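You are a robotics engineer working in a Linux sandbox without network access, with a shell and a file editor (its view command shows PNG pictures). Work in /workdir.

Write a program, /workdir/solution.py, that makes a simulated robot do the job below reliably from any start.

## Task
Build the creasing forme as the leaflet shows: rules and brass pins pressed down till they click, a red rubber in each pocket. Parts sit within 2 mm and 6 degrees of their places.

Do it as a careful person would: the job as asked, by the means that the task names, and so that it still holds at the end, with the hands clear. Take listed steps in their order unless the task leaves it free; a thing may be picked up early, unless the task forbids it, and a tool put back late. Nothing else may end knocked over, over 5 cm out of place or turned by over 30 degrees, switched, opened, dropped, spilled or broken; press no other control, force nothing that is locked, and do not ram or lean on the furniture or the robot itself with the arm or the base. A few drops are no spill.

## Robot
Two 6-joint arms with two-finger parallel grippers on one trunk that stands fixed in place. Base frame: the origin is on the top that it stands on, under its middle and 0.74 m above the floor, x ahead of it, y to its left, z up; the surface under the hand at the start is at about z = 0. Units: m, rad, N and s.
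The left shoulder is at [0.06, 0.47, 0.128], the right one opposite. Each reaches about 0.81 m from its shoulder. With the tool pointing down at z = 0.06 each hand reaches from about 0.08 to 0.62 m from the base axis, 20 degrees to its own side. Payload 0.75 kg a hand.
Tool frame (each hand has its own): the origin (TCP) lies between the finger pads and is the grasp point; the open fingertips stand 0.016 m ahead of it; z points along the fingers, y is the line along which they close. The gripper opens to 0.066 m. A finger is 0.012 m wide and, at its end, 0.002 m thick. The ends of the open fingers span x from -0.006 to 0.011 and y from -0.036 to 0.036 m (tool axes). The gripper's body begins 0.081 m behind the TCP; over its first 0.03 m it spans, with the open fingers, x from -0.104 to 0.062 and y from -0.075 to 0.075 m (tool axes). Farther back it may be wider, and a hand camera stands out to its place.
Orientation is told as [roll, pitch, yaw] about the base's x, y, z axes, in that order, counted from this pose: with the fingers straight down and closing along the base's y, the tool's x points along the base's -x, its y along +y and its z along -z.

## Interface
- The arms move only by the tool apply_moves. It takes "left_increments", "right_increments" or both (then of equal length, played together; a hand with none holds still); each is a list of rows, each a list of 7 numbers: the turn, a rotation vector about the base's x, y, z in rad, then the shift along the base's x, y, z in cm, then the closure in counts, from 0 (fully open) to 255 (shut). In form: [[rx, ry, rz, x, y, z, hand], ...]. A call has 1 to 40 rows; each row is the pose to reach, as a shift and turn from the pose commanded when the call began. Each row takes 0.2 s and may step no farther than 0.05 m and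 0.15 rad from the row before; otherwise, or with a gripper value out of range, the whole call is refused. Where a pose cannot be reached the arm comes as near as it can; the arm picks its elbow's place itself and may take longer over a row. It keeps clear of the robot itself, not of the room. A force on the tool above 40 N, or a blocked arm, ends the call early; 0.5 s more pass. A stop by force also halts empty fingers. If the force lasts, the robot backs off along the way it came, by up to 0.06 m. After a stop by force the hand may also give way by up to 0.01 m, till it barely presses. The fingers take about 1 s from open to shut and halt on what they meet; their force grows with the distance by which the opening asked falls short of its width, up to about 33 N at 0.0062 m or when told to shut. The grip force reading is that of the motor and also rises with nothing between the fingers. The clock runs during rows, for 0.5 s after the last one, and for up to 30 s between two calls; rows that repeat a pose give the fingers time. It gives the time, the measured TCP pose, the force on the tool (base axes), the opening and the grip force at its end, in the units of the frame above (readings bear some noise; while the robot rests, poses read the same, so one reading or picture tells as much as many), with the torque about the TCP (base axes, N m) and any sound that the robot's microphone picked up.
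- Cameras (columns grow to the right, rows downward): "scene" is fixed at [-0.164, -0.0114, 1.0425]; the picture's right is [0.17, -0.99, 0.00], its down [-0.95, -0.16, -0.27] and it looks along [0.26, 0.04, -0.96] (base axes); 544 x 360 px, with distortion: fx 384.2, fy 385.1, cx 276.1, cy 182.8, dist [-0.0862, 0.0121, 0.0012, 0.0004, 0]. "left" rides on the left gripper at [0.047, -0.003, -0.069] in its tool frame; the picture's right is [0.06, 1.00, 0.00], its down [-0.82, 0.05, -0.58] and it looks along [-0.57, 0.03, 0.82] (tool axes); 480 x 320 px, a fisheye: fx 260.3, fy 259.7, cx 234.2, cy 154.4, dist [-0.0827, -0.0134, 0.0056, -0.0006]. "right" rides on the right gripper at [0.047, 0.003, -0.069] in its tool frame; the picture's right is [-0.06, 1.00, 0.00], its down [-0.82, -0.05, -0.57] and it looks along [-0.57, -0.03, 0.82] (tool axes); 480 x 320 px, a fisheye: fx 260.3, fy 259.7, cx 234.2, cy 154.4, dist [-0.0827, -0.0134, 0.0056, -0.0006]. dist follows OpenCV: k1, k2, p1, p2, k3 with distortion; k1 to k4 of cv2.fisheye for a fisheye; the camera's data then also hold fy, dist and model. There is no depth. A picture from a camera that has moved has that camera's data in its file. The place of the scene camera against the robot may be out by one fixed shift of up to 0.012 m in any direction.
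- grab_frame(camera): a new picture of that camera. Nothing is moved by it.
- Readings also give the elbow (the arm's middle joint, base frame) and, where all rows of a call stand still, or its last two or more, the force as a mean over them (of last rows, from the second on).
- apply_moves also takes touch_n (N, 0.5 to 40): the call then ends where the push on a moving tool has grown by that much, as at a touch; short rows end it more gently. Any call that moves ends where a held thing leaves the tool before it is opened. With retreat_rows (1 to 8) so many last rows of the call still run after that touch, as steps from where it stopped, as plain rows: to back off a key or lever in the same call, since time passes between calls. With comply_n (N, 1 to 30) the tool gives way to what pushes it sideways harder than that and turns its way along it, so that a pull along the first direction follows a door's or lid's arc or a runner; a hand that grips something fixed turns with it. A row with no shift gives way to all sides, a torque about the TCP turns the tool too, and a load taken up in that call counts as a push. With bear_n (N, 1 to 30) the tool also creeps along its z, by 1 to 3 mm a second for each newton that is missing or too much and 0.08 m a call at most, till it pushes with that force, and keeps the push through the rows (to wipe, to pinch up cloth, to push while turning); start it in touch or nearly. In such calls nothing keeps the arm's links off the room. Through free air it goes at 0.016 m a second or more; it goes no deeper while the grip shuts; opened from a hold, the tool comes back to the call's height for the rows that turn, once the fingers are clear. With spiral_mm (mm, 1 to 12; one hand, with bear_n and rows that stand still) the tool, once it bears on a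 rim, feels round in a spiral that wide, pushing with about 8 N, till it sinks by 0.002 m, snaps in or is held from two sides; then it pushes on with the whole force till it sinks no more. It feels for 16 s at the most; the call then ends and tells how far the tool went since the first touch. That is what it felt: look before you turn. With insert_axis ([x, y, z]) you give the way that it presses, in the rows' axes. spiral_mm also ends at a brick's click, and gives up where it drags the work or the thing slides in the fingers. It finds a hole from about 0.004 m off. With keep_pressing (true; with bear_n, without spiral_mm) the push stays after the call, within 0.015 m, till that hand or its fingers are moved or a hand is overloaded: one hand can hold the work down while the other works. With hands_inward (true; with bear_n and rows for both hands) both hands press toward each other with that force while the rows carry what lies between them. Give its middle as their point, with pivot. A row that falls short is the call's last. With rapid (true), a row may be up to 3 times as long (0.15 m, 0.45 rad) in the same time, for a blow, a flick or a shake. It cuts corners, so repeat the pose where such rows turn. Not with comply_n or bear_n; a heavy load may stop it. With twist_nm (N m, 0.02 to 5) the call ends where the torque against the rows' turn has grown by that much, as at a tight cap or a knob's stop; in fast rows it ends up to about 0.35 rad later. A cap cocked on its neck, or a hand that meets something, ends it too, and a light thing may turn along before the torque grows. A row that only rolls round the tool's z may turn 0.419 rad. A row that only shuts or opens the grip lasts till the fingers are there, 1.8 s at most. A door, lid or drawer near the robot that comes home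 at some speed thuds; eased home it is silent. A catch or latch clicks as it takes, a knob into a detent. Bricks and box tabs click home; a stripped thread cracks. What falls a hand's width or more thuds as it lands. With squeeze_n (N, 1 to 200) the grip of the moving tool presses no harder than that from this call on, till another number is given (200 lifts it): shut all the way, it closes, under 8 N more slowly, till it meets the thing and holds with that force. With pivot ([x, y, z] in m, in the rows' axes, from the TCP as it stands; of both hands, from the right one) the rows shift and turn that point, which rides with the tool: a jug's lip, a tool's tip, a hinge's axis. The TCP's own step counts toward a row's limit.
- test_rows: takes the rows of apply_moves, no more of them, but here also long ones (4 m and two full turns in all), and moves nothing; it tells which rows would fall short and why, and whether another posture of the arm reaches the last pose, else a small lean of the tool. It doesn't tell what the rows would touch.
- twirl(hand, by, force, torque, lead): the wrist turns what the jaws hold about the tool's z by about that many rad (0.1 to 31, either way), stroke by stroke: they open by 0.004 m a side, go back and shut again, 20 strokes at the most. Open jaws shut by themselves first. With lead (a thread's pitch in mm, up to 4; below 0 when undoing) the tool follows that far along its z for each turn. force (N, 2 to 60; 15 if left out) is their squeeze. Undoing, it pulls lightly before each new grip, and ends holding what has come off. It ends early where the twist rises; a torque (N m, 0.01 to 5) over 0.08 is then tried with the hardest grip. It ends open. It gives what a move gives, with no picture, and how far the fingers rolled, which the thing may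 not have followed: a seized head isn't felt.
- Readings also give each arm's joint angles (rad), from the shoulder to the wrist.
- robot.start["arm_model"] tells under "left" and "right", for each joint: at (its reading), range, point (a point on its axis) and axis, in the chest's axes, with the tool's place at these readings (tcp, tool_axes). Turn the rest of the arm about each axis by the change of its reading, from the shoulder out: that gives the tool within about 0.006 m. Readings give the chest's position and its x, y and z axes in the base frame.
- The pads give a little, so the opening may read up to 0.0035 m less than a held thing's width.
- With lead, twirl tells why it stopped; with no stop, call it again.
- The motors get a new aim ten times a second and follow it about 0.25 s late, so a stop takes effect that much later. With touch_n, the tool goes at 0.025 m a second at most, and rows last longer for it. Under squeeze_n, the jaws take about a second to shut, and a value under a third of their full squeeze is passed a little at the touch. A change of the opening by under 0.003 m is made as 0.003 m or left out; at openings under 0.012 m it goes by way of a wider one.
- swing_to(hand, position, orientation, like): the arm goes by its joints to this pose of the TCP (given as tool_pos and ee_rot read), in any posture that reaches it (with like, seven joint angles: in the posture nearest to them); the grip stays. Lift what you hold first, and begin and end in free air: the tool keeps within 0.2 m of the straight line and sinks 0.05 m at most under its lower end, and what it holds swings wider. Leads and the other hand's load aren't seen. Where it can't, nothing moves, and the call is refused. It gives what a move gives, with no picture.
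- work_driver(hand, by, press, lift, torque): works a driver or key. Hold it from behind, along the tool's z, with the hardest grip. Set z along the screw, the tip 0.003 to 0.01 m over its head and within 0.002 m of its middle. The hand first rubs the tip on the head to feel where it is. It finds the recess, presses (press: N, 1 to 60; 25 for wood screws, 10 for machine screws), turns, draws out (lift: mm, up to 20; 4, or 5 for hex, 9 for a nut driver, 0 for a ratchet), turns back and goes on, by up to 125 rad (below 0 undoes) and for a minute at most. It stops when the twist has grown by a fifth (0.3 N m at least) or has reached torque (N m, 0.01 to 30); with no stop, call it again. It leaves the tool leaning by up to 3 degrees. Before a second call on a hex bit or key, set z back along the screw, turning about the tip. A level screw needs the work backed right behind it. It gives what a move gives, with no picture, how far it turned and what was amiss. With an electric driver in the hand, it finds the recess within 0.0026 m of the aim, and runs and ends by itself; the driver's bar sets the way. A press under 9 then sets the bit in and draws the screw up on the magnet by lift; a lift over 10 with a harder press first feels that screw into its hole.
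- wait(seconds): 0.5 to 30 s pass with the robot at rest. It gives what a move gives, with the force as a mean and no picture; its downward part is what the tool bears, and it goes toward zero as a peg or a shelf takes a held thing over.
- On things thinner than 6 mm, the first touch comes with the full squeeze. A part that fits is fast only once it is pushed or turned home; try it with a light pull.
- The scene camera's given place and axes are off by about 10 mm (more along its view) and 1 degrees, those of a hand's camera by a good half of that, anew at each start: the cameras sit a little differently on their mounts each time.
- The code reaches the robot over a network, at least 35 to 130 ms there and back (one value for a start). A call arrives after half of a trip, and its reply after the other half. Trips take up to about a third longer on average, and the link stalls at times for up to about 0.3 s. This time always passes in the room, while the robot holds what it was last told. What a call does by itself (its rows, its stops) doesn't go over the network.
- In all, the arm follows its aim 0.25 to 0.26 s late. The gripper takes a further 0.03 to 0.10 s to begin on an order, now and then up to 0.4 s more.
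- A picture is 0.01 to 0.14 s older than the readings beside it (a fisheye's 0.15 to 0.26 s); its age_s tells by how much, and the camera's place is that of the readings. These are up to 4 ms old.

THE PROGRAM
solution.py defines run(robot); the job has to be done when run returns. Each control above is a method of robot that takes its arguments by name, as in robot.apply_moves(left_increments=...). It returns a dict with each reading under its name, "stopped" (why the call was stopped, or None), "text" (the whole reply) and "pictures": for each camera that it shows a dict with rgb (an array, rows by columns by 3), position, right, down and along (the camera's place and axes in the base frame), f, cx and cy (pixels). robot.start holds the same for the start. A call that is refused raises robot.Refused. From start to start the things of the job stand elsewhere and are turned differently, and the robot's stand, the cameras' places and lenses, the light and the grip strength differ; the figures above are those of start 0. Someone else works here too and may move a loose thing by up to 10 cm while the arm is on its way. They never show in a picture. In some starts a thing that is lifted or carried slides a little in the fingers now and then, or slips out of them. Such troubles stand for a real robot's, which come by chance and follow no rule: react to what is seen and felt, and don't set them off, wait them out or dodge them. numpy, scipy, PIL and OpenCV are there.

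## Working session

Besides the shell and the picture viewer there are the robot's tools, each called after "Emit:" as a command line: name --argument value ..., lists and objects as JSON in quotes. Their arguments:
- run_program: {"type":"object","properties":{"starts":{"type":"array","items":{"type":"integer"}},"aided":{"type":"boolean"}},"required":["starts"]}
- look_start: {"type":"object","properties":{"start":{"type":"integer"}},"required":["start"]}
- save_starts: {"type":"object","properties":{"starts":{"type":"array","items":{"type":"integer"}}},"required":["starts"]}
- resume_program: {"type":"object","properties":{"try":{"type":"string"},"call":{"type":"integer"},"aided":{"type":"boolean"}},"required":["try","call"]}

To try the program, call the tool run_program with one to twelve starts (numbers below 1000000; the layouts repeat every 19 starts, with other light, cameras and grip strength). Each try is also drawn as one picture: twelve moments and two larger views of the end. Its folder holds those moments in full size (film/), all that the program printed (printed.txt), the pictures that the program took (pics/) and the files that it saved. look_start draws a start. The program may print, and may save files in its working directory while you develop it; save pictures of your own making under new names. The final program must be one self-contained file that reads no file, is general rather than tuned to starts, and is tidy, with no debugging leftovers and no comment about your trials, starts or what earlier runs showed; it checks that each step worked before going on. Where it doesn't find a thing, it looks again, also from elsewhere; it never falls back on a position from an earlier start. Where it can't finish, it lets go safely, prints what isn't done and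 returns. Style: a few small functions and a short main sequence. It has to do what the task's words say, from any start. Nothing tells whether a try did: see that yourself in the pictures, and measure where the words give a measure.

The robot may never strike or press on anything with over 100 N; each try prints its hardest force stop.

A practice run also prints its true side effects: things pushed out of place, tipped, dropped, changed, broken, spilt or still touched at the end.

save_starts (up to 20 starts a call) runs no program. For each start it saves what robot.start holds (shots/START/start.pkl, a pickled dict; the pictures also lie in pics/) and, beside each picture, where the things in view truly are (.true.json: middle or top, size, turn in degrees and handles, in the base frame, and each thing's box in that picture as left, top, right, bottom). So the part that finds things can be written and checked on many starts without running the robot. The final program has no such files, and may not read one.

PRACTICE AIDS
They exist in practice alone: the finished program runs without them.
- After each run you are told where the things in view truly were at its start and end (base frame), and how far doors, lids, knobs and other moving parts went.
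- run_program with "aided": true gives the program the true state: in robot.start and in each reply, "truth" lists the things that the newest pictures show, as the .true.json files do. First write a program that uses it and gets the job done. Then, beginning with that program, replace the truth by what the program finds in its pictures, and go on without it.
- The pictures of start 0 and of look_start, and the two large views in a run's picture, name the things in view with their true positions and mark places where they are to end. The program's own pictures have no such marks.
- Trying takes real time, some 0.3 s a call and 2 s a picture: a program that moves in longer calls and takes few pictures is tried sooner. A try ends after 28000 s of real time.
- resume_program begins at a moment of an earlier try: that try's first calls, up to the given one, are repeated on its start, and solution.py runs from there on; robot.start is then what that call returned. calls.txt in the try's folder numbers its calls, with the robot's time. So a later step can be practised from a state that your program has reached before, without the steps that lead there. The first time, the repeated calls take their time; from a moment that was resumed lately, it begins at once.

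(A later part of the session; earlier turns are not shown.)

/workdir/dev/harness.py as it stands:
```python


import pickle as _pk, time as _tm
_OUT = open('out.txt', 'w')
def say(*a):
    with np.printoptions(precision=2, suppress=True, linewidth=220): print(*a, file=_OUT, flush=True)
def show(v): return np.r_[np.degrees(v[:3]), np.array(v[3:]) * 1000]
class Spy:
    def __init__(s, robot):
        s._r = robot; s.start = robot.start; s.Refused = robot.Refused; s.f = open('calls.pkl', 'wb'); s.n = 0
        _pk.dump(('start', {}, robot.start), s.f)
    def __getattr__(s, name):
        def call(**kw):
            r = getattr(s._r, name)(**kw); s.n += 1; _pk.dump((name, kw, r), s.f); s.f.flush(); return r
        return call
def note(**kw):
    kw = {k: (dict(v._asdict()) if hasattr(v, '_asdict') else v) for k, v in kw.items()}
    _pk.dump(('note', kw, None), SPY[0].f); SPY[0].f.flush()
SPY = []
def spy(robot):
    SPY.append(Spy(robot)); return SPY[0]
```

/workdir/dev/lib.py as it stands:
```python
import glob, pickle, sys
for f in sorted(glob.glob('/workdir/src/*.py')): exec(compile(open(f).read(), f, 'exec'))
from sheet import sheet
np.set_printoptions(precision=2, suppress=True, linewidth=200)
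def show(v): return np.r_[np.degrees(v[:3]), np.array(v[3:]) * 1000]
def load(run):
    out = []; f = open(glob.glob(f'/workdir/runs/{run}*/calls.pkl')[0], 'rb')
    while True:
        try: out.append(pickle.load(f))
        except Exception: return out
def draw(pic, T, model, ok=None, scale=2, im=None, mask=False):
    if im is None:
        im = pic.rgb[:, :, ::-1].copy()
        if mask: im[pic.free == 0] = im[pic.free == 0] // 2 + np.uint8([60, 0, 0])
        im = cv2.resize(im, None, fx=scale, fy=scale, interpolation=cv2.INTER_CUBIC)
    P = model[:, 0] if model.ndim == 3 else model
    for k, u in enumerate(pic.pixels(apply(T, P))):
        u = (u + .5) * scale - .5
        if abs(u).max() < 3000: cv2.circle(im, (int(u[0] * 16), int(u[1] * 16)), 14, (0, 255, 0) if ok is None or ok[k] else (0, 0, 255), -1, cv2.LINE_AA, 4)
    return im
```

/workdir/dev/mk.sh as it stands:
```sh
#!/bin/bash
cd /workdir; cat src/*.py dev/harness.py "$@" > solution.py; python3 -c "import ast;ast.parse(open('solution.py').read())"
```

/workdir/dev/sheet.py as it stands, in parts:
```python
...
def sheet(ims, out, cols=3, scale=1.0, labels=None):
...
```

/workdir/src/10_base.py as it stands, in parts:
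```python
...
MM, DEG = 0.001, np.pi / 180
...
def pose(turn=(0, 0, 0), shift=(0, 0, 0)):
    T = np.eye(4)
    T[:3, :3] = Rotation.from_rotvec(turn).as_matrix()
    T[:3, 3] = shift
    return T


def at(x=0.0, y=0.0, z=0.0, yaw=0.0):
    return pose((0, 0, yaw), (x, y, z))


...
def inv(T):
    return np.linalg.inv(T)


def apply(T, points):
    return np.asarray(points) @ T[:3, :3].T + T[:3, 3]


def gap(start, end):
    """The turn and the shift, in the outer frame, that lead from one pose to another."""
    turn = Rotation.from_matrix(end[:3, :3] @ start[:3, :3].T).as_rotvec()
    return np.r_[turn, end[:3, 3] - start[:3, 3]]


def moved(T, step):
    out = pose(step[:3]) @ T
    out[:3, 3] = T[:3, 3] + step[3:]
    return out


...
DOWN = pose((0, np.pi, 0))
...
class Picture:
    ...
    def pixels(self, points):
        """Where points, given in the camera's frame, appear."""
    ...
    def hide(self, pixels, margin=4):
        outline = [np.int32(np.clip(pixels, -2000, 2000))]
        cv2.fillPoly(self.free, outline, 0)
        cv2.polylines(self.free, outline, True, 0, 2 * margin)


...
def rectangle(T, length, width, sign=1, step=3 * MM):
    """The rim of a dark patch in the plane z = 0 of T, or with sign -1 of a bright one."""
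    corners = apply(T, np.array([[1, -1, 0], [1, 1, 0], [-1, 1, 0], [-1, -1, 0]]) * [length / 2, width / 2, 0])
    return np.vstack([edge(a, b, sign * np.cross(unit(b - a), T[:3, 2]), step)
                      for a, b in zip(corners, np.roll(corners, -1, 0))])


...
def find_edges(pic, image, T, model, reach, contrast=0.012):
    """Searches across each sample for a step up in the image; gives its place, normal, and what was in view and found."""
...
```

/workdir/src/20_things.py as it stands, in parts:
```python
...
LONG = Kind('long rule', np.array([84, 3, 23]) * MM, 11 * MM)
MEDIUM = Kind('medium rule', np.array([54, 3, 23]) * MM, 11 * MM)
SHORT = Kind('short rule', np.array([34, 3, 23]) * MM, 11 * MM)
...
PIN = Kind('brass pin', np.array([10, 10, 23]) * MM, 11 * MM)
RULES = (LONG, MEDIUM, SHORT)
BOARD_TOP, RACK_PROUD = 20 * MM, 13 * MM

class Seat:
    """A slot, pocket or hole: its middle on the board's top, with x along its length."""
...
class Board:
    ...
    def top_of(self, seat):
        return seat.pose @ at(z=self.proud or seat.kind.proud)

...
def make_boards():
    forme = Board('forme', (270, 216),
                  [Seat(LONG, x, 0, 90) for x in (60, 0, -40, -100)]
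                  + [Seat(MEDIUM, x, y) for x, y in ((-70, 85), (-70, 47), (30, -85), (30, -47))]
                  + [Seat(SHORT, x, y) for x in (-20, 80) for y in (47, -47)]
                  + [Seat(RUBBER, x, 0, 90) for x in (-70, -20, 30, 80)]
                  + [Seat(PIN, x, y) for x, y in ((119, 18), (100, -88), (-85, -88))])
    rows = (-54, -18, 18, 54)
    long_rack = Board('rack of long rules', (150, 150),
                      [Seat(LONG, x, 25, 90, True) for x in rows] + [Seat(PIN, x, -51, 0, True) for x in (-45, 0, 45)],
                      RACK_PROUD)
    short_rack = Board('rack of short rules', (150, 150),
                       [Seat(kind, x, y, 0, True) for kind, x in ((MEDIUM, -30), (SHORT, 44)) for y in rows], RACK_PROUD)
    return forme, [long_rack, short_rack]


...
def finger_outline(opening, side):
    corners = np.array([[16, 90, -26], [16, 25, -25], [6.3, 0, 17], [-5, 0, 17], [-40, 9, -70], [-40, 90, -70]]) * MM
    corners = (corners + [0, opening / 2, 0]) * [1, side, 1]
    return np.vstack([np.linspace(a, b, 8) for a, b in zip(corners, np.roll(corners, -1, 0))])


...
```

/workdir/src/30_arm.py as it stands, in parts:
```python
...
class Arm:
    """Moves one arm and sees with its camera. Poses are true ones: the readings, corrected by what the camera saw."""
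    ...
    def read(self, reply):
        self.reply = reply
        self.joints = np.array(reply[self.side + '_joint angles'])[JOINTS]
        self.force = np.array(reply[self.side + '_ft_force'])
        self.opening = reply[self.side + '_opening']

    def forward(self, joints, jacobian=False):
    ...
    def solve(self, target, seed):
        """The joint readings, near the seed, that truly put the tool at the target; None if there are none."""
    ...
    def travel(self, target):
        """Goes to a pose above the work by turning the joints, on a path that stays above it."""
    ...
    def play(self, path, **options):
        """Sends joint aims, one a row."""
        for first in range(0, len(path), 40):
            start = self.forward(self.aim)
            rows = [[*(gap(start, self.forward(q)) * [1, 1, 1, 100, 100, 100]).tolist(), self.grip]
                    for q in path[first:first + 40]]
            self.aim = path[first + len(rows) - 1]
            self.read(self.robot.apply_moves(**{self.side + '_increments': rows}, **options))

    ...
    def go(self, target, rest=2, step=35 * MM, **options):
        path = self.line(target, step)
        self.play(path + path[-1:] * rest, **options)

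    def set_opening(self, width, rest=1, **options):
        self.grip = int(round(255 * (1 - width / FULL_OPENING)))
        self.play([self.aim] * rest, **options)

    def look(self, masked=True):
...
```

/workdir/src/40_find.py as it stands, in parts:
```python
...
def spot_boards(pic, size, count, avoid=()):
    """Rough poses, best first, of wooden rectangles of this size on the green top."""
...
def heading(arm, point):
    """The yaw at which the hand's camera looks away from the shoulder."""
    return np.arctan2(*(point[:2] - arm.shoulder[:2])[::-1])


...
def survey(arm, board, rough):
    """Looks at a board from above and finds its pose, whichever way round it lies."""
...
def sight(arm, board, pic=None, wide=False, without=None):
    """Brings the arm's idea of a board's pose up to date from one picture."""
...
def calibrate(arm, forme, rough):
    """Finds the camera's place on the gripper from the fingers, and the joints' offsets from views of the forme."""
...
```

View /workdir/runs/008_start0/film.png

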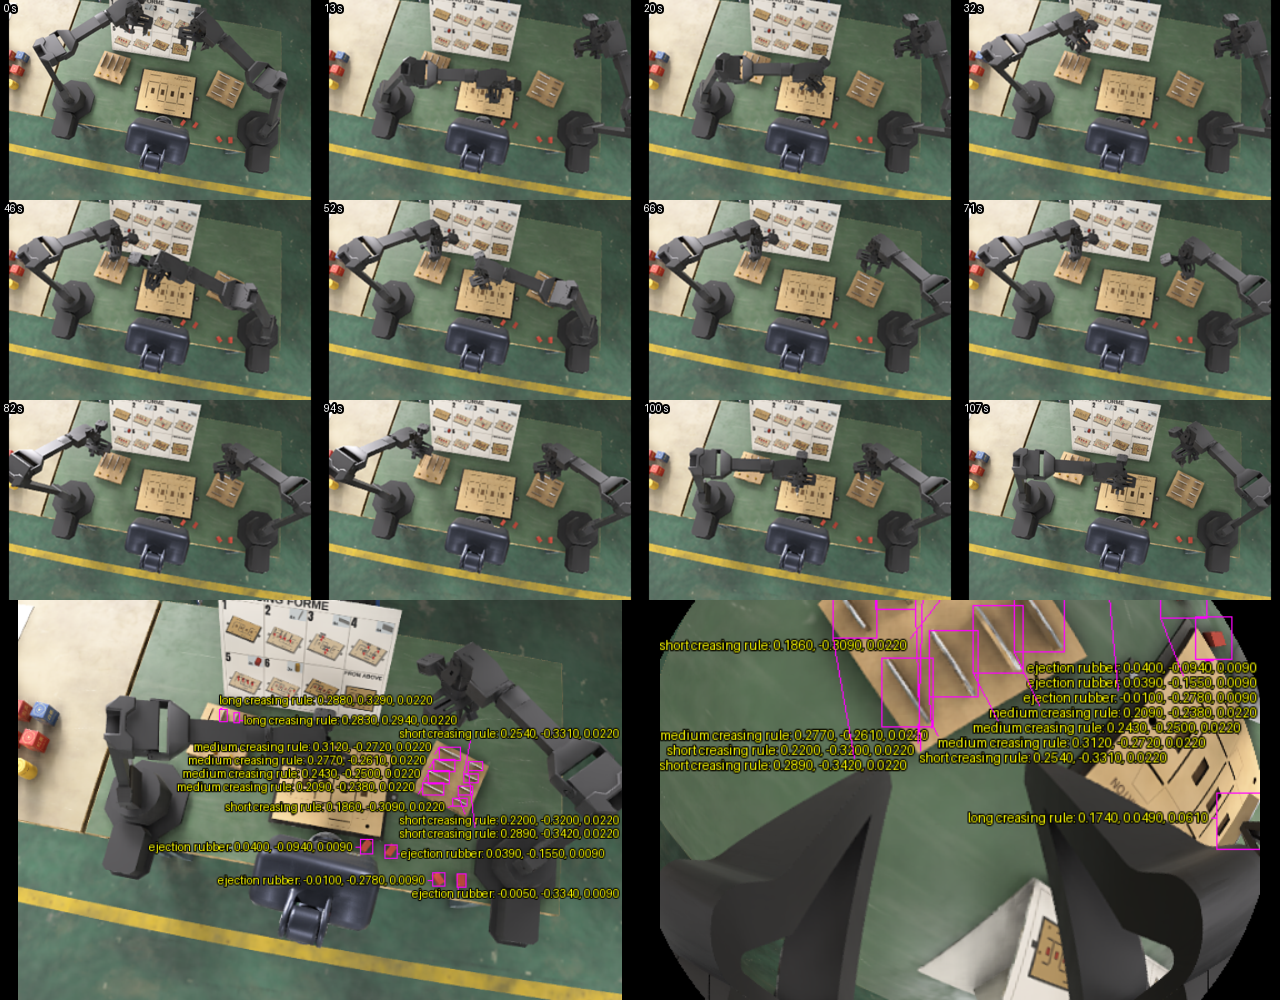

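```bash
cd /workdir && cat dev/sheet.py; ls runs/008_start0/pics/*.png | tail -22; cat runs/008_start0/calls.txt | tail -40; python3 - <<'E'
import sys; sys.path.insert(0,'dev')
from lib import *
L=load('008')
pics=[(i,r['pictures']) for i,(n,k,r) in enumerate(L) if n=='grab_frame']
ims=[]
for i,p in pics[-14:]:
    for k,d in p.items(): ims.append(d['rgb'][:,:,::-1])
rows=[np.hstack(ims[k:k+3]) for k in range(2,14,3)]
cv2.imwrite('v/a.png',np.vstack(rows))
E
```

```text
import cv2, numpy as np, sys
def sheet(ims, out, cols=3, scale=1.0, labels=None):
    o=[]
    for k,im in enumerate(ims):
        if im.ndim==2: im=cv2.cvtColor(im,cv2.COLOR_GRAY2BGR)
        im=cv2.resize(im,None,fx=scale,fy=scale,interpolation=cv2.INTER_CUBIC) if scale!=1 else im.copy()
        if labels: cv2.putText(im,str(labels[k]),(3,14),0,0.5,(0,255,255),1)
        o.append(im)
    h=max(i.shape[0] for i in o); w=max(i.shape[1] for i in o)
    o=[np.pad(i,((0,h-i.shape[0]),(0,w-i.shape[1]),(0,0))) for i in o]
    while len(o)%cols: o.append(np.zeros_like(o[0]))
    cv2.imwrite(out,np.vstack([np.hstack(o[r:r+cols]) for r in range(0,len(o),cols)]))
runs/008_start0/pics/044_right.png
runs/008_start0/pics/047_right.png
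runs/008_start0/pics/049_right.png
runs/008_start0/pics/052_right.png
runs/008_start0/pics/054_right.png
runs/008_start0/pics/057_right.png
runs/008_start0/pics/059_right.png
runs/008_start0/pics/062_right.png
runs/008_start0/pics/064_right.png
runs/008_start0/pics/068_left.png
runs/008_start0/pics/070_left.png
runs/008_start0/pics/072_left.png
runs/008_start0/pics/074_left.png
runs/008_start0/pics/077_left.png
runs/008_start0/pics/079_left.png
runs/008_start0/pics/081_left.png
runs/008_start0/pics/083_left.png
runs/008_start0/pics/086_left.png
runs/008_start0/pics/088_left.png
runs/008_start0/pics/090_left.png
runs/008_start0/pics/094_left.png
runs/008_start0/pics/096_right.png
43 65.8 s grab_frame
44 68.3 s apply_moves
45 68.4 s grab_frame
46 71.0 s apply_moves
47 71.0 s grab_frame
48 73.2 s apply_moves
49 73.2 s grab_frame
50 76.0 s apply_moves
51 76.1 s grab_frame
52 78.7 s apply_moves
53 78.7 s grab_frame
54 79.7 s apply_moves
55 82.2 s apply_moves
56 82.3 s grab_frame
57 83.8 s apply_moves
58 83.8 s grab_frame
59 85.2 s apply_moves
60 85.3 s grab_frame
61 86.6 s apply_moves
62 86.7 s grab_frame
63 88.2 s apply_moves
64 88.3 s grab_frame
65 89.8 s apply_moves
66 89.8 s grab_frame
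67 91.4 s apply_moves
68 91.4 s grab_frame
69 92.8 s apply_moves
70 92.8 s grab_frame
71 94.2 s apply_moves
72 94.2 s grab_frame
73 95.6 s apply_moves
74 95.7 s grab_frame
75 97.0 s apply_moves
76 97.1 s grab_frame
77 100.0 s apply_moves
78 101.2 s apply_moves
79 101.2 s grab_frame
80 104.6 s apply_moves
81 104.7 s grab_frame
82 107.4 s apply_moves
```

View /workdir/v/a.png

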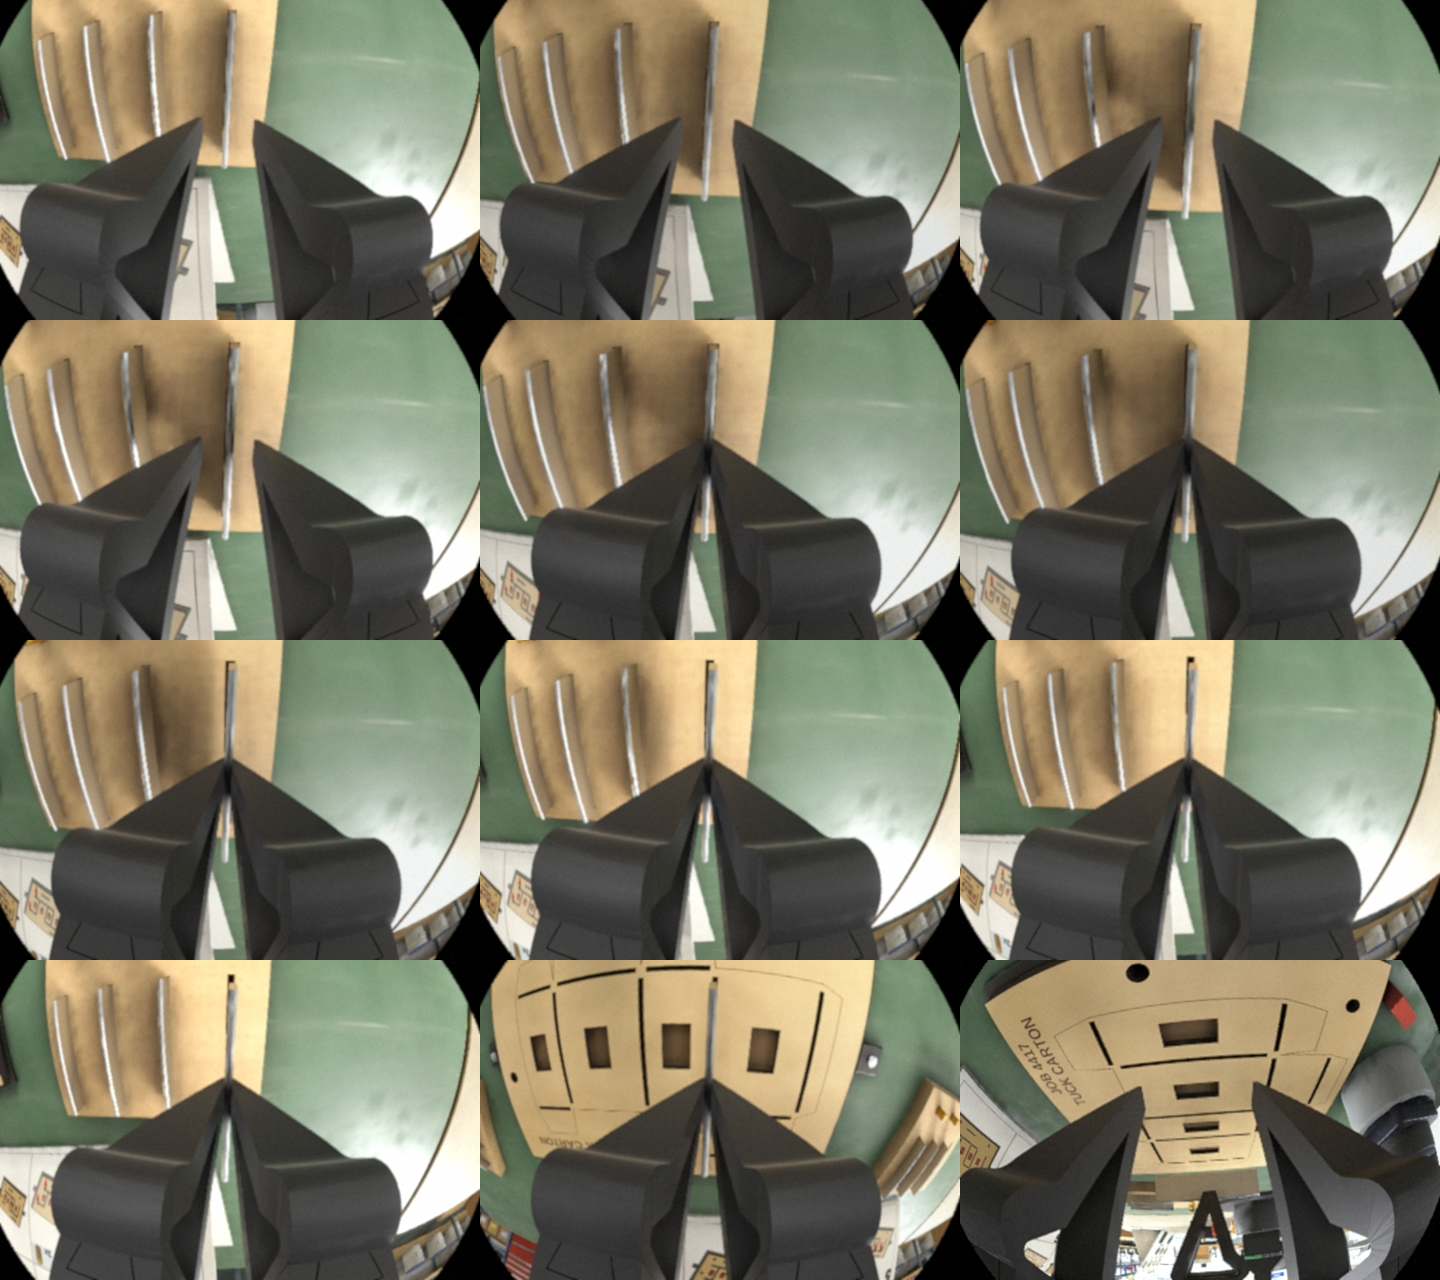

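```bash
cd /workdir && cat > dev/ba3.py <<'E'
import sys; sys.path.insert(0,'/workdir/dev')
from lib import *
L=load('008')
views=[]
last=None
for i,(n,k,r) in enumerate(L):
    if n=='apply_moves': reply=r
    if n=='grab_frame': last=r['pictures']
    if n=='note' and k['what']=='sight' and 'rack' in k['board']:
        side,d=list(last.items())[0]
        pic=Picture(d)
        rows, columns = np.indices(pic.free.shape)
        pic.free[np.hypot(columns - pic.centre[0], rows - pic.centre[1]) > 0.88 * pic.focal[0]] = 0
        for s in (1,-1): pic.hide(pic.pixels(apply(inv(k['camera']), finger_outline(reply[side+'_opening'], s))))
        views.append((k['board'],pic,k['fit']['pose']))
def mk(name,p):
    w,h,proud,r1,r2,c1,c2,l1,l2,wd=p
    parts=[rectangle(at(),.15,.15,sign=-1,step=4*MM)]
    parts[0][:,0]*=[w/150,h/150,1]
    def rule(x,y,yaw,L0,L):
        m=rectangle(at(),L0*MM,3*MM); m[:,0]*=[L/L0,wd/3,1]
        T=at(x*MM,y*MM,proud*MM,yaw)
        return np.stack([apply(T,m[:,0]),m[:,1]@T[:3,:3].T,m[:,2]@T[:3,:3].T],1)
    for x in (-r2,-r1,r1,r2):
        if 'long' in name: parts.append(rule(x,c1,np.pi/2,84,l1))
        else: parts+= [rule(c1,x,0,54,l1),rule(c2,x,0,34,l2)]
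    return np.vstack(parts)
for name,p0 in (('rack of long rules',[150,150,13,18,54,25,0,84,0,3]),('rack of short rules',[150,150,13,18,54,-30,44,54,34,3])):
    V=[v for v in views if v[0]==name][:7]
    p=np.array(p0,float); Ts=[v[2] for v in V]
    for it,reach in enumerate((5,4,3,2,2)):
        m=mk(name,p); obs=[find_edges(v[1],v[1].warmth,T,m,reach) for v,T in zip(V,Ts)]
        def res(x):
            m=mk(name,x[:10]); out=[(x[:10]-p0)*.05,[(x[3]-18)*30,(x[4]-54)*30]]
            for k,(v,T,o) in enumerate(zip(V,Ts,obs)):
                TT=T@pose(x[10+6*k:13+6*k]*DEG,x[13+6*k:16+6*k]*MM)
                out.append((((v[1].pixels(apply(TT,m[:,0]))-o[0])*o[1]).sum(1))[o[3]])
            return np.concatenate(out)
        r=least_squares(res,np.r_[p,np.zeros(6*len(V))],loss='cauchy',f_scale=.5); x=r.x; p=x[:10]
        Ts=[T@pose(x[10+6*k:13+6*k]*DEG,x[13+6*k:16+6*k]*MM) for k,T in enumerate(Ts)]
        print(name,p,np.median(abs(r.fun)),len(r.fun),sum(o[2].sum() for o in obs))
    m=mk(name,p); ims=[]
    for v,T in list(zip(V,Ts))[:6]:
        f,nm,iv,g=find_edges(v[1],v[1].warmth,T,m,2); ok=g&(abs(((v[1].pixels(apply(T,m[:,0]))-f)*nm).sum(1))<1)
        ims.append(draw(v[1],T,m,ok)[0:440,140:820])
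    sheet(ims,'/workdir/v/%s.png'%name.split()[2],2)
E
python3 dev/ba3.py
```

```text
rack of long rules [148.99 148.99  13.89  17.96  54.    21.91  -0.    84.12  -0.     2.72] 0.1811471969737385 1686 1842
rack of long rules [148.89 148.94  13.84  17.97  54.    21.92  -0.    84.18  -0.     2.72] 0.1732598657777595 1677 1840
rack of long rules [148.89 148.94  13.81  17.97  54.    21.9    0.    84.18   0.     2.7 ] 0.17149400197653245 1675 1841
rack of long rules [148.88 148.93  13.81  17.98  54.    21.9   -0.    84.18   0.     2.69] 0.16870018684407345 1658 1841
rack of long rules [148.85 148.9   13.78  17.97  54.    21.89   0.    84.17  -0.     2.69] 0.16934183422414525 1657 1840
rack of short rules [148.84 148.85  13.73  18.    54.   -31.94  42.28  53.87  33.62   2.49] 0.14602453808982152 1551 1557
rack of short rules [148.96 148.99  13.84  18.    54.   -32.05  42.32  53.86  33.63   2.49] 0.13947792115010527 1571 1563
rack of short rules [148.99 149.02  13.85  18.    54.   -32.08  42.32  53.84  33.61   2.49] 0.14278304326916197 1570 1562
rack of short rules [149.04 149.05  13.88  18.    54.   -32.08  42.32  53.85  33.62   2.48] 0.14068317438496436 1570 1562
rack of short rules [149.05 149.06  13.9   18.    54.   -32.09  42.32  53.85  33.62   2.48] 0.13976438771289004 1570 1562
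```

View /workdir/v/long.png

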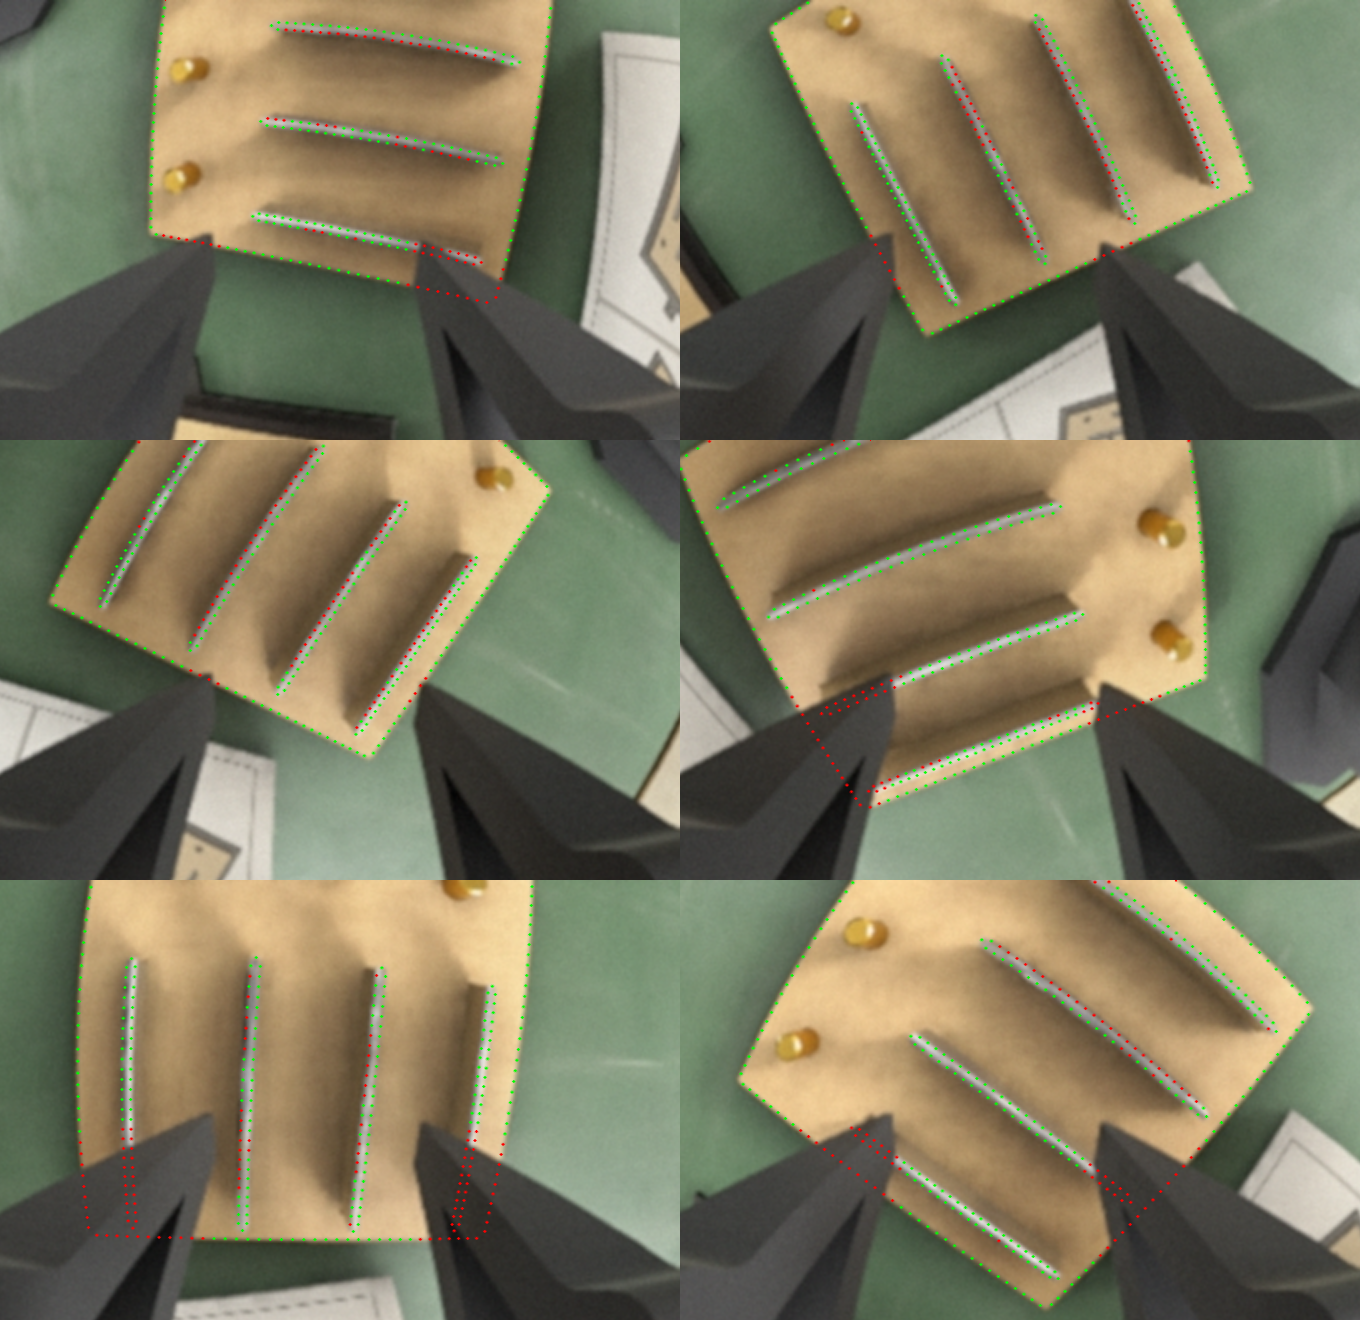

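```bash
cd /workdir && python3 - <<'E'
s=open('src/20_things.py').read()
s=s.replace("BOARD_TOP, RACK_PROUD = 20 * MM, 13 * MM","BOARD_TOP, RACK_PROUD = 20 * MM, 14 * MM")
s=s.replace("(150, 150)","(149, 149)").replace("Seat(LONG, x, 25, 90, True)","Seat(LONG, x, 22, 90, True)").replace("Seat(PIN, x, -51, 0, True)","Seat(PIN, x, -54, 0, True)").replace("((MEDIUM, -30), (SHORT, 44))","((MEDIUM, -32), (SHORT, 42))")
open('src/20_things.py','w').write(s)
s=open('dev/harness.py').read()
s+='''
def checkpoint(arms, boards, **more):
    st = dict(n=SPY[0].n + BASE[0], arms=[{k: v for k, v in a.__dict__.items() if k not in ('robot', 'reply', 'held')} for a in arms],
              boards=[dict(pose={a.side: T for a, T in b.pose.items()}, full=[s.full for s in b.seats]) for b in boards], more=more)
    note(what='checkpoint', state=st); say('checkpoint', st['n'])
BASE = [0]
def restore(robot):
    import base64
    st = _pk.loads(base64.b64decode(STATE)); BASE[0] = st['n']
    arms = []
    for d in st['arms']:
        a = Arm.__new__(Arm); a.__dict__.update(d); a.robot = robot; a.held = None; arms.append(a)
    forme, racks = make_boards()
    for b, d in zip([forme] + racks, st['boards']):
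        b.pose = {a: d['pose'][a.side] for a in arms if a.side in d['pose']}
        for s, f in zip(b.seats, d['full']): s.full = f
    return arms, forme, racks, st['more']
def truth(arm, word='rule'):
    return [(t.get('name'), t.get('middle'), t.get('turn')) for t in arm.reply.get('truth', []) if word in str(t.get('name'))]
def brief(arm):
    return ' | '.join(l for l in arm.reply['text'].split('\\n') if not l.startswith(('left_', 'right_', 'chest', 'left joints', 'right joints', 'truth')))
'''
open('dev/harness.py','w').write(s)
E
cat > dev/state.py <<'E'
"""state.py RUN N -> dev/st.py with the checkpoint at call N"""
import sys, base64; sys.path.insert(0,'/workdir/dev')
from lib import *
for n,k,r in load(sys.argv[1]):
    if n=='note' and k['what']=='checkpoint' and k['state']['n']==int(sys.argv[2]):
        open('/workdir/dev/st.py','w').write('STATE = %r\n'%base64.b64encode(pickle.dumps(k['state']))); print('ok')
E
python3 - <<'E'
import sys; sys.path.insert(0,'/workdir/dev')
from lib import *
L=load('008')
print([ (n, 'truth' in r) for n,k,r in L[-8:] if r])
print(L[-3][2]['truth'][:2] if 'truth' in L[-3][2] else L[-2][2]['truth'][:2])
print(L[-1][2].keys())
E
cat > dev/e5.py <<'E'
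def servo(a, board, where, **kw):
    T = board.pose[a] @ where
    d = a.solve(T, a.joints) - a.joints
    a.play([a.aim + d * k for k in (.6, 1, 1)], **kw)
    sight(a, board)
    say('   err', show(gap(where, inv(board.pose[a]) @ a.tool)), a.force)
def run(robot):
    robot = spy(robot)
    arms = [Arm(robot, s) for s in ('left', 'right')]
    forme, racks = make_boards()
    for a in arms:
        p = a.shoulder + [0.27, -np.sign(a.shoulder[1]) * 0.1, 0.13]
        a.travel(at(*p, heading(a, p)) @ DOWN)
    pic = Picture(robot.grab_frame(camera='scene')['pictures']['scene'])
    rough = spot_boards(pic, forme.size, 1)[0]
    spots = spot_boards(pic, racks[0].size, 2, [(rough, 0.17)])
    spots.sort(key=lambda T: -T[1, 3])
    for a, rack, spot in list(zip(arms, racks, spots))[::-1]:
        calibrate(a, forme, rough)
        survey(a, rack, spot)
    checkpoint(arms, [forme] + racks)
    a, rack = arms[0], racks[0]
    seat = rack.seats[0]
    a.set_opening(20 * MM)
    grip = at(z=8 * MM) @ DOWN
    a.travel(rack.pose[a] @ rack.top_of(seat) @ at(z=45 * MM) @ grip); sight(a, rack)
    for h in (22, 9, 0):
        servo(a, rack, rack.top_of(seat) @ at(z=h * MM) @ grip)
    a.set_opening(0, 3); sight(a, rack)
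    held = inv(a.tool) @ rack.pose[a] @ rack.top_of(seat)
    say('held', show(gap(inv(grip), held)))
    a.go(at(z=60 * MM) @ a.forward(a.aim + a.offsets), step=10 * MM); a.look(); seat.full = False
    seat = forme.seats[2]
    a.travel(forme.pose[a] @ seat.pose @ at(z=65 * MM) @ grip); sight(a, forme)
    checkpoint(arms, [forme] + racks, held=held)
E
dev/mk.sh dev/e5.py
```

```text
[('grab_frame', True), ('apply_moves', True), ('apply_moves', True), ('grab_frame', True), ('apply_moves', True), ('grab_frame', True), ('apply_moves', True)]
[{'name': 'ejection rubber', 'centre': [0.04, -0.094, 0.009], 'size': [0.016, 0.028, 0.018], 'yaw': -118.0, 'tilt': 0, 'foot_top_z': [0.0, 0.018]}, {'name': 'ejection rubber', 'centre': [0.039, -0.155, 0.009], 'size': [0.016, 0.028, 0.018], 'yaw': -115.0, 'tilt': 0, 'foot_top_z': [0.0, 0.018]}]
dict_keys(['stopped', 'text', 'clock', 'left_tool_pos', 'left_ee_rot', 'left_ft_force', 'left_mean force', 'left_torque', 'left_opening', 'left_grasp_force', 'left_joint angles', 'left_elbow', 'right_tool_pos', 'right_ee_rot', 'right_ft_force', 'right_mean force', 'right_torque', 'right_opening', 'right_grasp_force', 'right_joint angles', 'right_elbow', "right joints allow a turn about the tool's z of", 'chest position', 'chest axes', 'truth', 'pictures'])
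```

Emit:
run_program --starts '[0]' --aided true

```text
start 0: the program ran to its end; ended at 61 s after 44 calls; force stops 0; side effects: forme long is still touched; picture: runs/009_start0/film.png
truly, at the start (base frame, m): ejection rubber middle [0.04, -0.094, 0.009], turned -118.0 degrees; ejection rubber middle [0.039, -0.155, 0.009], turned -115.0 degrees; ejection rubber middle [-0.01, -0.278, 0.009], turned -51.0 degrees; ejection rubber middle [-0.005, -0.334, 0.009], turned -84.0 degrees; long creasing rule middle [0.297, 0.363, 0.022], turned -99.0 degrees; long creasing rule middle [0.292, 0.327, 0.022], turned -99.0 degrees; long creasing rule middle [0.286, 0.291, 0.022], turned -99.0 degrees; long creasing rule middle [0.281, 0.256, 0.022], turned -99.0 degrees; medium creasing rule middle [0.209, -0.238, 0.022], turned -108.0 degrees; medium creasing rule middle [0.243, -0.25, 0.022], turned -108.0 degrees; medium creasing rule middle [0.277, -0.261, 0.022], turned -108.0 degrees; medium creasing rule middle [0.312, -0.272, 0.022], turned -108.0 degrees; short creasing rule middle [0.186, -0.309, 0.022], turned -108.0 degrees; short creasing rule middle [0.22, -0.32, 0.022], turned -108.0 degrees; short creasing rule middle [0.254, -0.331, 0.022], turned -108.0 degrees; short creasing rule middle [0.289, -0.342, 0.022], turned -108.0 degrees
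truly, at the end (base frame, m): ejection rubber middle [0.04, -0.094, 0.009], turned -118.0 degrees; ejection rubber middle [0.039, -0.155, 0.009], turned -115.0 degrees; ejection rubber middle [-0.01, -0.278, 0.009], turned -51.0 degrees; ejection rubber middle [-0.005, -0.334, 0.009], turned -84.0 degrees; long creasing rule middle [0.172, 0.052, 0.075], turned -90.0 degrees; long creasing rule middle [0.289, 0.329, 0.022], turned -98.0 degrees; long creasing rule middle [0.284, 0.293, 0.022], turned -98.0 degrees; long creasing rule middle [0.279, 0.257, 0.022], turned -98.0 degrees; medium creasing rule middle [0.209, -0.238, 0.022], turned -108.0 degrees; medium creasing rule middle [0.243, -0.25, 0.022], turned -108.0 degrees; medium creasing rule middle [0.277, -0.261, 0.022], turned -108.0 degrees; medium creasing rule middle [0.312, -0.272, 0.022], turned -108.0 degrees; short creasing rule middle [0.186, -0.309, 0.022], turned -108.0 degrees; short creasing rule middle [0.22, -0.32, 0.022], turned -108.0 degrees; short creasing rule middle [0.254, -0.331, 0.022], turned -108.0 degrees; short creasing rule middle [0.289, -0.342, 0.022], turned -108.0 degrees
```

```bash
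cd /workdir; cat runs/009_start0/out.txt | grep -v '^ *\[' ; python3 - <<'E'
import sys; sys.path.insert(0,'/workdir/dev')
from lib import *
L=load('009')
for n,k,r in L:
    if n=='apply_moves':
        print(r['clock'],[(t['centre'][:2],t['yaw'],t['tilt']) for t in r['truth'] if 'long' in t['name']][:2], r['left_tool_pos'])
E
```

```text
survey forme 378 0.9921259842519685 [ -3.28   1.48 -90.19 168.7    4.23  22.3 ]
fingers 172 0.9662921348314607 [ 0.77  0.08 -0.13  2.72 -0.61  3.84]
  sight forme 521 0.99 [-0.3  -0.23  0.6  -3.7  -1.79  0.4 ]
  sight forme 442 1.00 [-0.37 -0.24 -0.01 -0.58  0.43 -1.33]
  sight forme 549 1.00 [ 0.34  0.37 -0.1   3.34 -0.09  1.04]
  sight forme 662 1.00 [-0.03 -0.15  0.47 -1.63  0.13  2.09]
offsets [ 2.16  0.15 -0.74 -2.14 -0.97  0.37] [169.58  13.09] -88.87396187107885
survey rack of short rules 206 0.9074889867841409 [  -0.05    0.23 -107.    253.47 -280.26   21.9 ]
survey forme 440 0.990990990990991 [ -2.81   4.57 -86.85 159.12  14.5   14.04]
fingers 165 0.9269662921348315 [-0.66 -0.1   0.1   3.73  1.37 -3.91]
  sight forme 513 1.00 [ 0.02  0.58 -1.2  -8.42  1.02  0.21]
  sight forme 486 1.00 [-0.05  0.23  0.09  1.17 -1.95  0.82]
  sight forme 507 1.00 [ 0.14 -0.47 -0.22 -3.92  2.4  -1.5 ]
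  sight forme 597 1.00 [-0.1   0.44 -0.28 -0.26 -0.85  2.76]
offsets [ 1.87 -0.19 -0.25 -3.8  -1.48 -2.52] [176.69   8.98] -90.64565566135333
survey rack of long rules 196 0.6577181208053692 [ -0.42  -0.34 -99.15 272.36 310.33  21.83]
checkpoint 29
  sight rack of long rules 200 0.83 [-0.54 -0.03  0.08 -1.25 -0.46 -0.01]
  sight rack of long rules 184 0.79 [-0.03 -0.17 -0.04  0.15  0.36 -0.15]
   err [ 1.68 -0.92  0.08 -0.34  1.1   7.59] [0.9 1.4 6.3]
  sight rack of long rules 126 0.71 [-0.27 -0.2   0.01 -1.17 -0.07  0.12]
   err [ 0.47  0.09  0.03 -0.26 -1.73  0.08] [0.8 0.3 6.2]
  sight rack of long rules 103 0.66 [-0.01  0.02 -0.13 -0.33  0.05  0.02]
   err [-0.06 -0.08 -0.14  0.52 -0.95 -0.38] [ 0.9 -0.2  6.6]
  sight rack of long rules 87 0.60 [ 0.35  0.5  -0.27 14.98 -2.6  -0.18]
held [ 0.22 -0.72 -0.4  14.    0.56 -0.78]
  sight forme 457 0.96 [-0.01 -0.18 -0.06 -1.77 -1.01 -0.98]
checkpoint 44
2.2 [([0.297, 0.363], -99.0, 0), ([0.292, 0.327], -99.0, 0)] [0.3336, 0.3679, 0.2573]
4.9 [([0.297, 0.363], -99.0, 0), ([0.292, 0.327], -99.0, 0)] [0.3331, 0.3682, 0.2572]
9.9 [([0.297, 0.363], -99.0, 0), ([0.292, 0.327], -99.0, 0)] [0.3322, 0.3685, 0.2575]
13.0 [([0.297, 0.363], -99.0, 0), ([0.292, 0.327], -99.0, 0)] [0.3319, 0.3687, 0.2577]
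15.9 [([0.297, 0.363], -99.0, 0), ([0.292, 0.327], -99.0, 0)] [0.3317, 0.3688, 0.2579]
20.0 [([0.297, 0.363], -99.0, 0), ([0.292, 0.327], -99.0, 0)] [0.3315, 0.3689, 0.2583]
22.8 [([0.297, 0.363], -99.0, 0), ([0.292, 0.327], -99.0, 0)] [0.3314, 0.369, 0.2585]
25.4 [([0.297, 0.363], -99.0, 0), ([0.292, 0.327], -99.0, 0)] [0.3313, 0.369, 0.2587]
30.2 [([0.297, 0.363], -99.0, 0), ([0.292, 0.327], -99.0, 0)] [0.1731, -0.0202, 0.2069]
33.2 [([0.297, 0.363], -99.0, 0), ([0.292, 0.327], -99.0, 0)] [0.1604, 0.0084, 0.1027]
36.2 [([0.297, 0.363], -99.0, 0), ([0.292, 0.327], -99.0, 0)] [0.1513, 0.0266, 0.1152]
40.3 [([0.297, 0.363], -99.0, 0), ([0.292, 0.327], -99.0, 0)] [0.1835, 0.0383, 0.1152]
43.1 [([0.297, 0.363], -99.0, 0), ([0.292, 0.327], -99.0, 0)] [0.1592, 0.0802, 0.1187]
46.2 [([0.297, 0.363], -99.0, 0), ([0.292, 0.327], -99.0, 0)] [0.3264, 0.2676, 0.1813]
48.5 [([0.297, 0.363], -99.0, 0), ([0.292, 0.327], -99.0, 0)] [0.3259, 0.2679, 0.1813]
50.4 [([0.297, 0.363], -99.0, 0), ([0.292, 0.327], -99.0, 0)] [0.2933, 0.3611, 0.0881]
51.6 [([0.297, 0.363], -99.0, 0), ([0.292, 0.327], -99.0, 0)] [0.2987, 0.3615, 0.0715]
52.9 [([0.297, 0.363], -99.0, 0), ([0.292, 0.327], -99.0, 0)] [0.2965, 0.3622, 0.0506]
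54.1 [([0.297, 0.363], -99.0, 0), ([0.292, 0.327], -99.0, 0)] [0.297, 0.3615, 0.0414]
55.7 [([0.297, 0.362], -99.0, 1), ([0.292, 0.327], -99.0, 0)] [0.2968, 0.3617, 0.041]
58.0 [([0.294, 0.364], -98.0, 2), ([0.289, 0.329], -98.0, 0)] [0.2937, 0.3614, 0.0905]
61.2 [([0.172, 0.052], -90.0, 2), ([0.289, 0.329], -98.0, 0)] [0.1746, 0.0598, 0.0942]
```

```bash
cd /workdir && cat > dev/an5.py <<'E'
import sys; sys.path.insert(0,'/workdir/dev')
from lib import *
import matplotlib; matplotlib.use('Agg'); import matplotlib.pyplot as plt
class R: pass
fig,ax=plt.subplots(4,6,figsize=(20,12))
for si,side in enumerate(('left','right')):
  D=[]
  for run in ('008','009'):
    L=load(run); r=R(); r.start=L[0][2]; a=Arm(r,side)
    C=a.forward(a.joints); q0=a.joints.copy(); prev=a.joints.copy()
    for n,k,rep in L:
        if n=='apply_moves' and side+'_increments' in k:
            rows=np.array(k[side+'_increments'])[:,:6]*[1,1,1,.01,.01,.01]
            a.read(rep); Cs=[moved(C,x) for x in rows]; C=Cs[-1]
            T,J=a.forward(a.joints,True)
            tau=J.T@np.r_[rep[side+'_torque'],rep[side+'_ft_force']]
            D.append((C,a.joints.copy(),tau,np.linalg.norm((T[:3,3]-a.shoulder)[:2]),a.joints-prev)); prev=a.joints.copy()
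  a.range=np.array([[-9,9]]*6)
  def lag(v): return np.array([a.solve(moved(C,v),q)-q for C,q,*_ in D])
  tau=np.array([d[2] for d in D]); reach=np.array([d[3] for d in D]); dq=np.array([d[4] for d in D])
  def res(v,out=False):
      l=lag(v*[DEG,DEG,DEG,MM,MM,MM]); o=[]
      for j in range(6):
          A=np.c_[tau[:,j],np.ones(len(D)),reach] if j in(1,2,4) else tau[:,j:j+1]
          c=np.linalg.lstsq(A,l[:,j],rcond=None)[0]; o.append(l[:,j]-A@c)
          if out: print(side,j,'kp',-1/c[0],c[1:]*1000,'rms',o[-1].std()*1000)
      return np.r_[np.concatenate(o)*1000,v*.1]
  v=least_squares(res,np.r_[0,0,0,0,0,10.],diff_step=None,x_scale=1,jac=lambda v:np.array([(res(v+e*.2)-res(v-e*.2))/.4 for e in np.eye(6)]).T,max_nfev=5).x; print(v); res(v,True)
  l=lag(v*[DEG,DEG,DEG,MM,MM,MM])
  for j in range(6):
      ax[2*si,j].scatter(tau[:,j],l[:,j]*1000,c=reach); ax[2*si+1,j].scatter(reach,l[:,j]*1000,c=np.sign(dq[:,j]),cmap='coolwarm')
plt.tight_layout(); plt.savefig('/workdir/v/a.png',dpi=70)
E
python3 dev/an5.py
```

```text
Traceback (most recent call last):
  File "/workdir/dev/an5.py", line 3, in <module>
    import matplotlib; matplotlib.use('Agg'); import matplotlib.pyplot as plt
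    ^^^^^^^^^^^^^^^^^
ModuleNotFoundError: No module named 'matplotlib'
```

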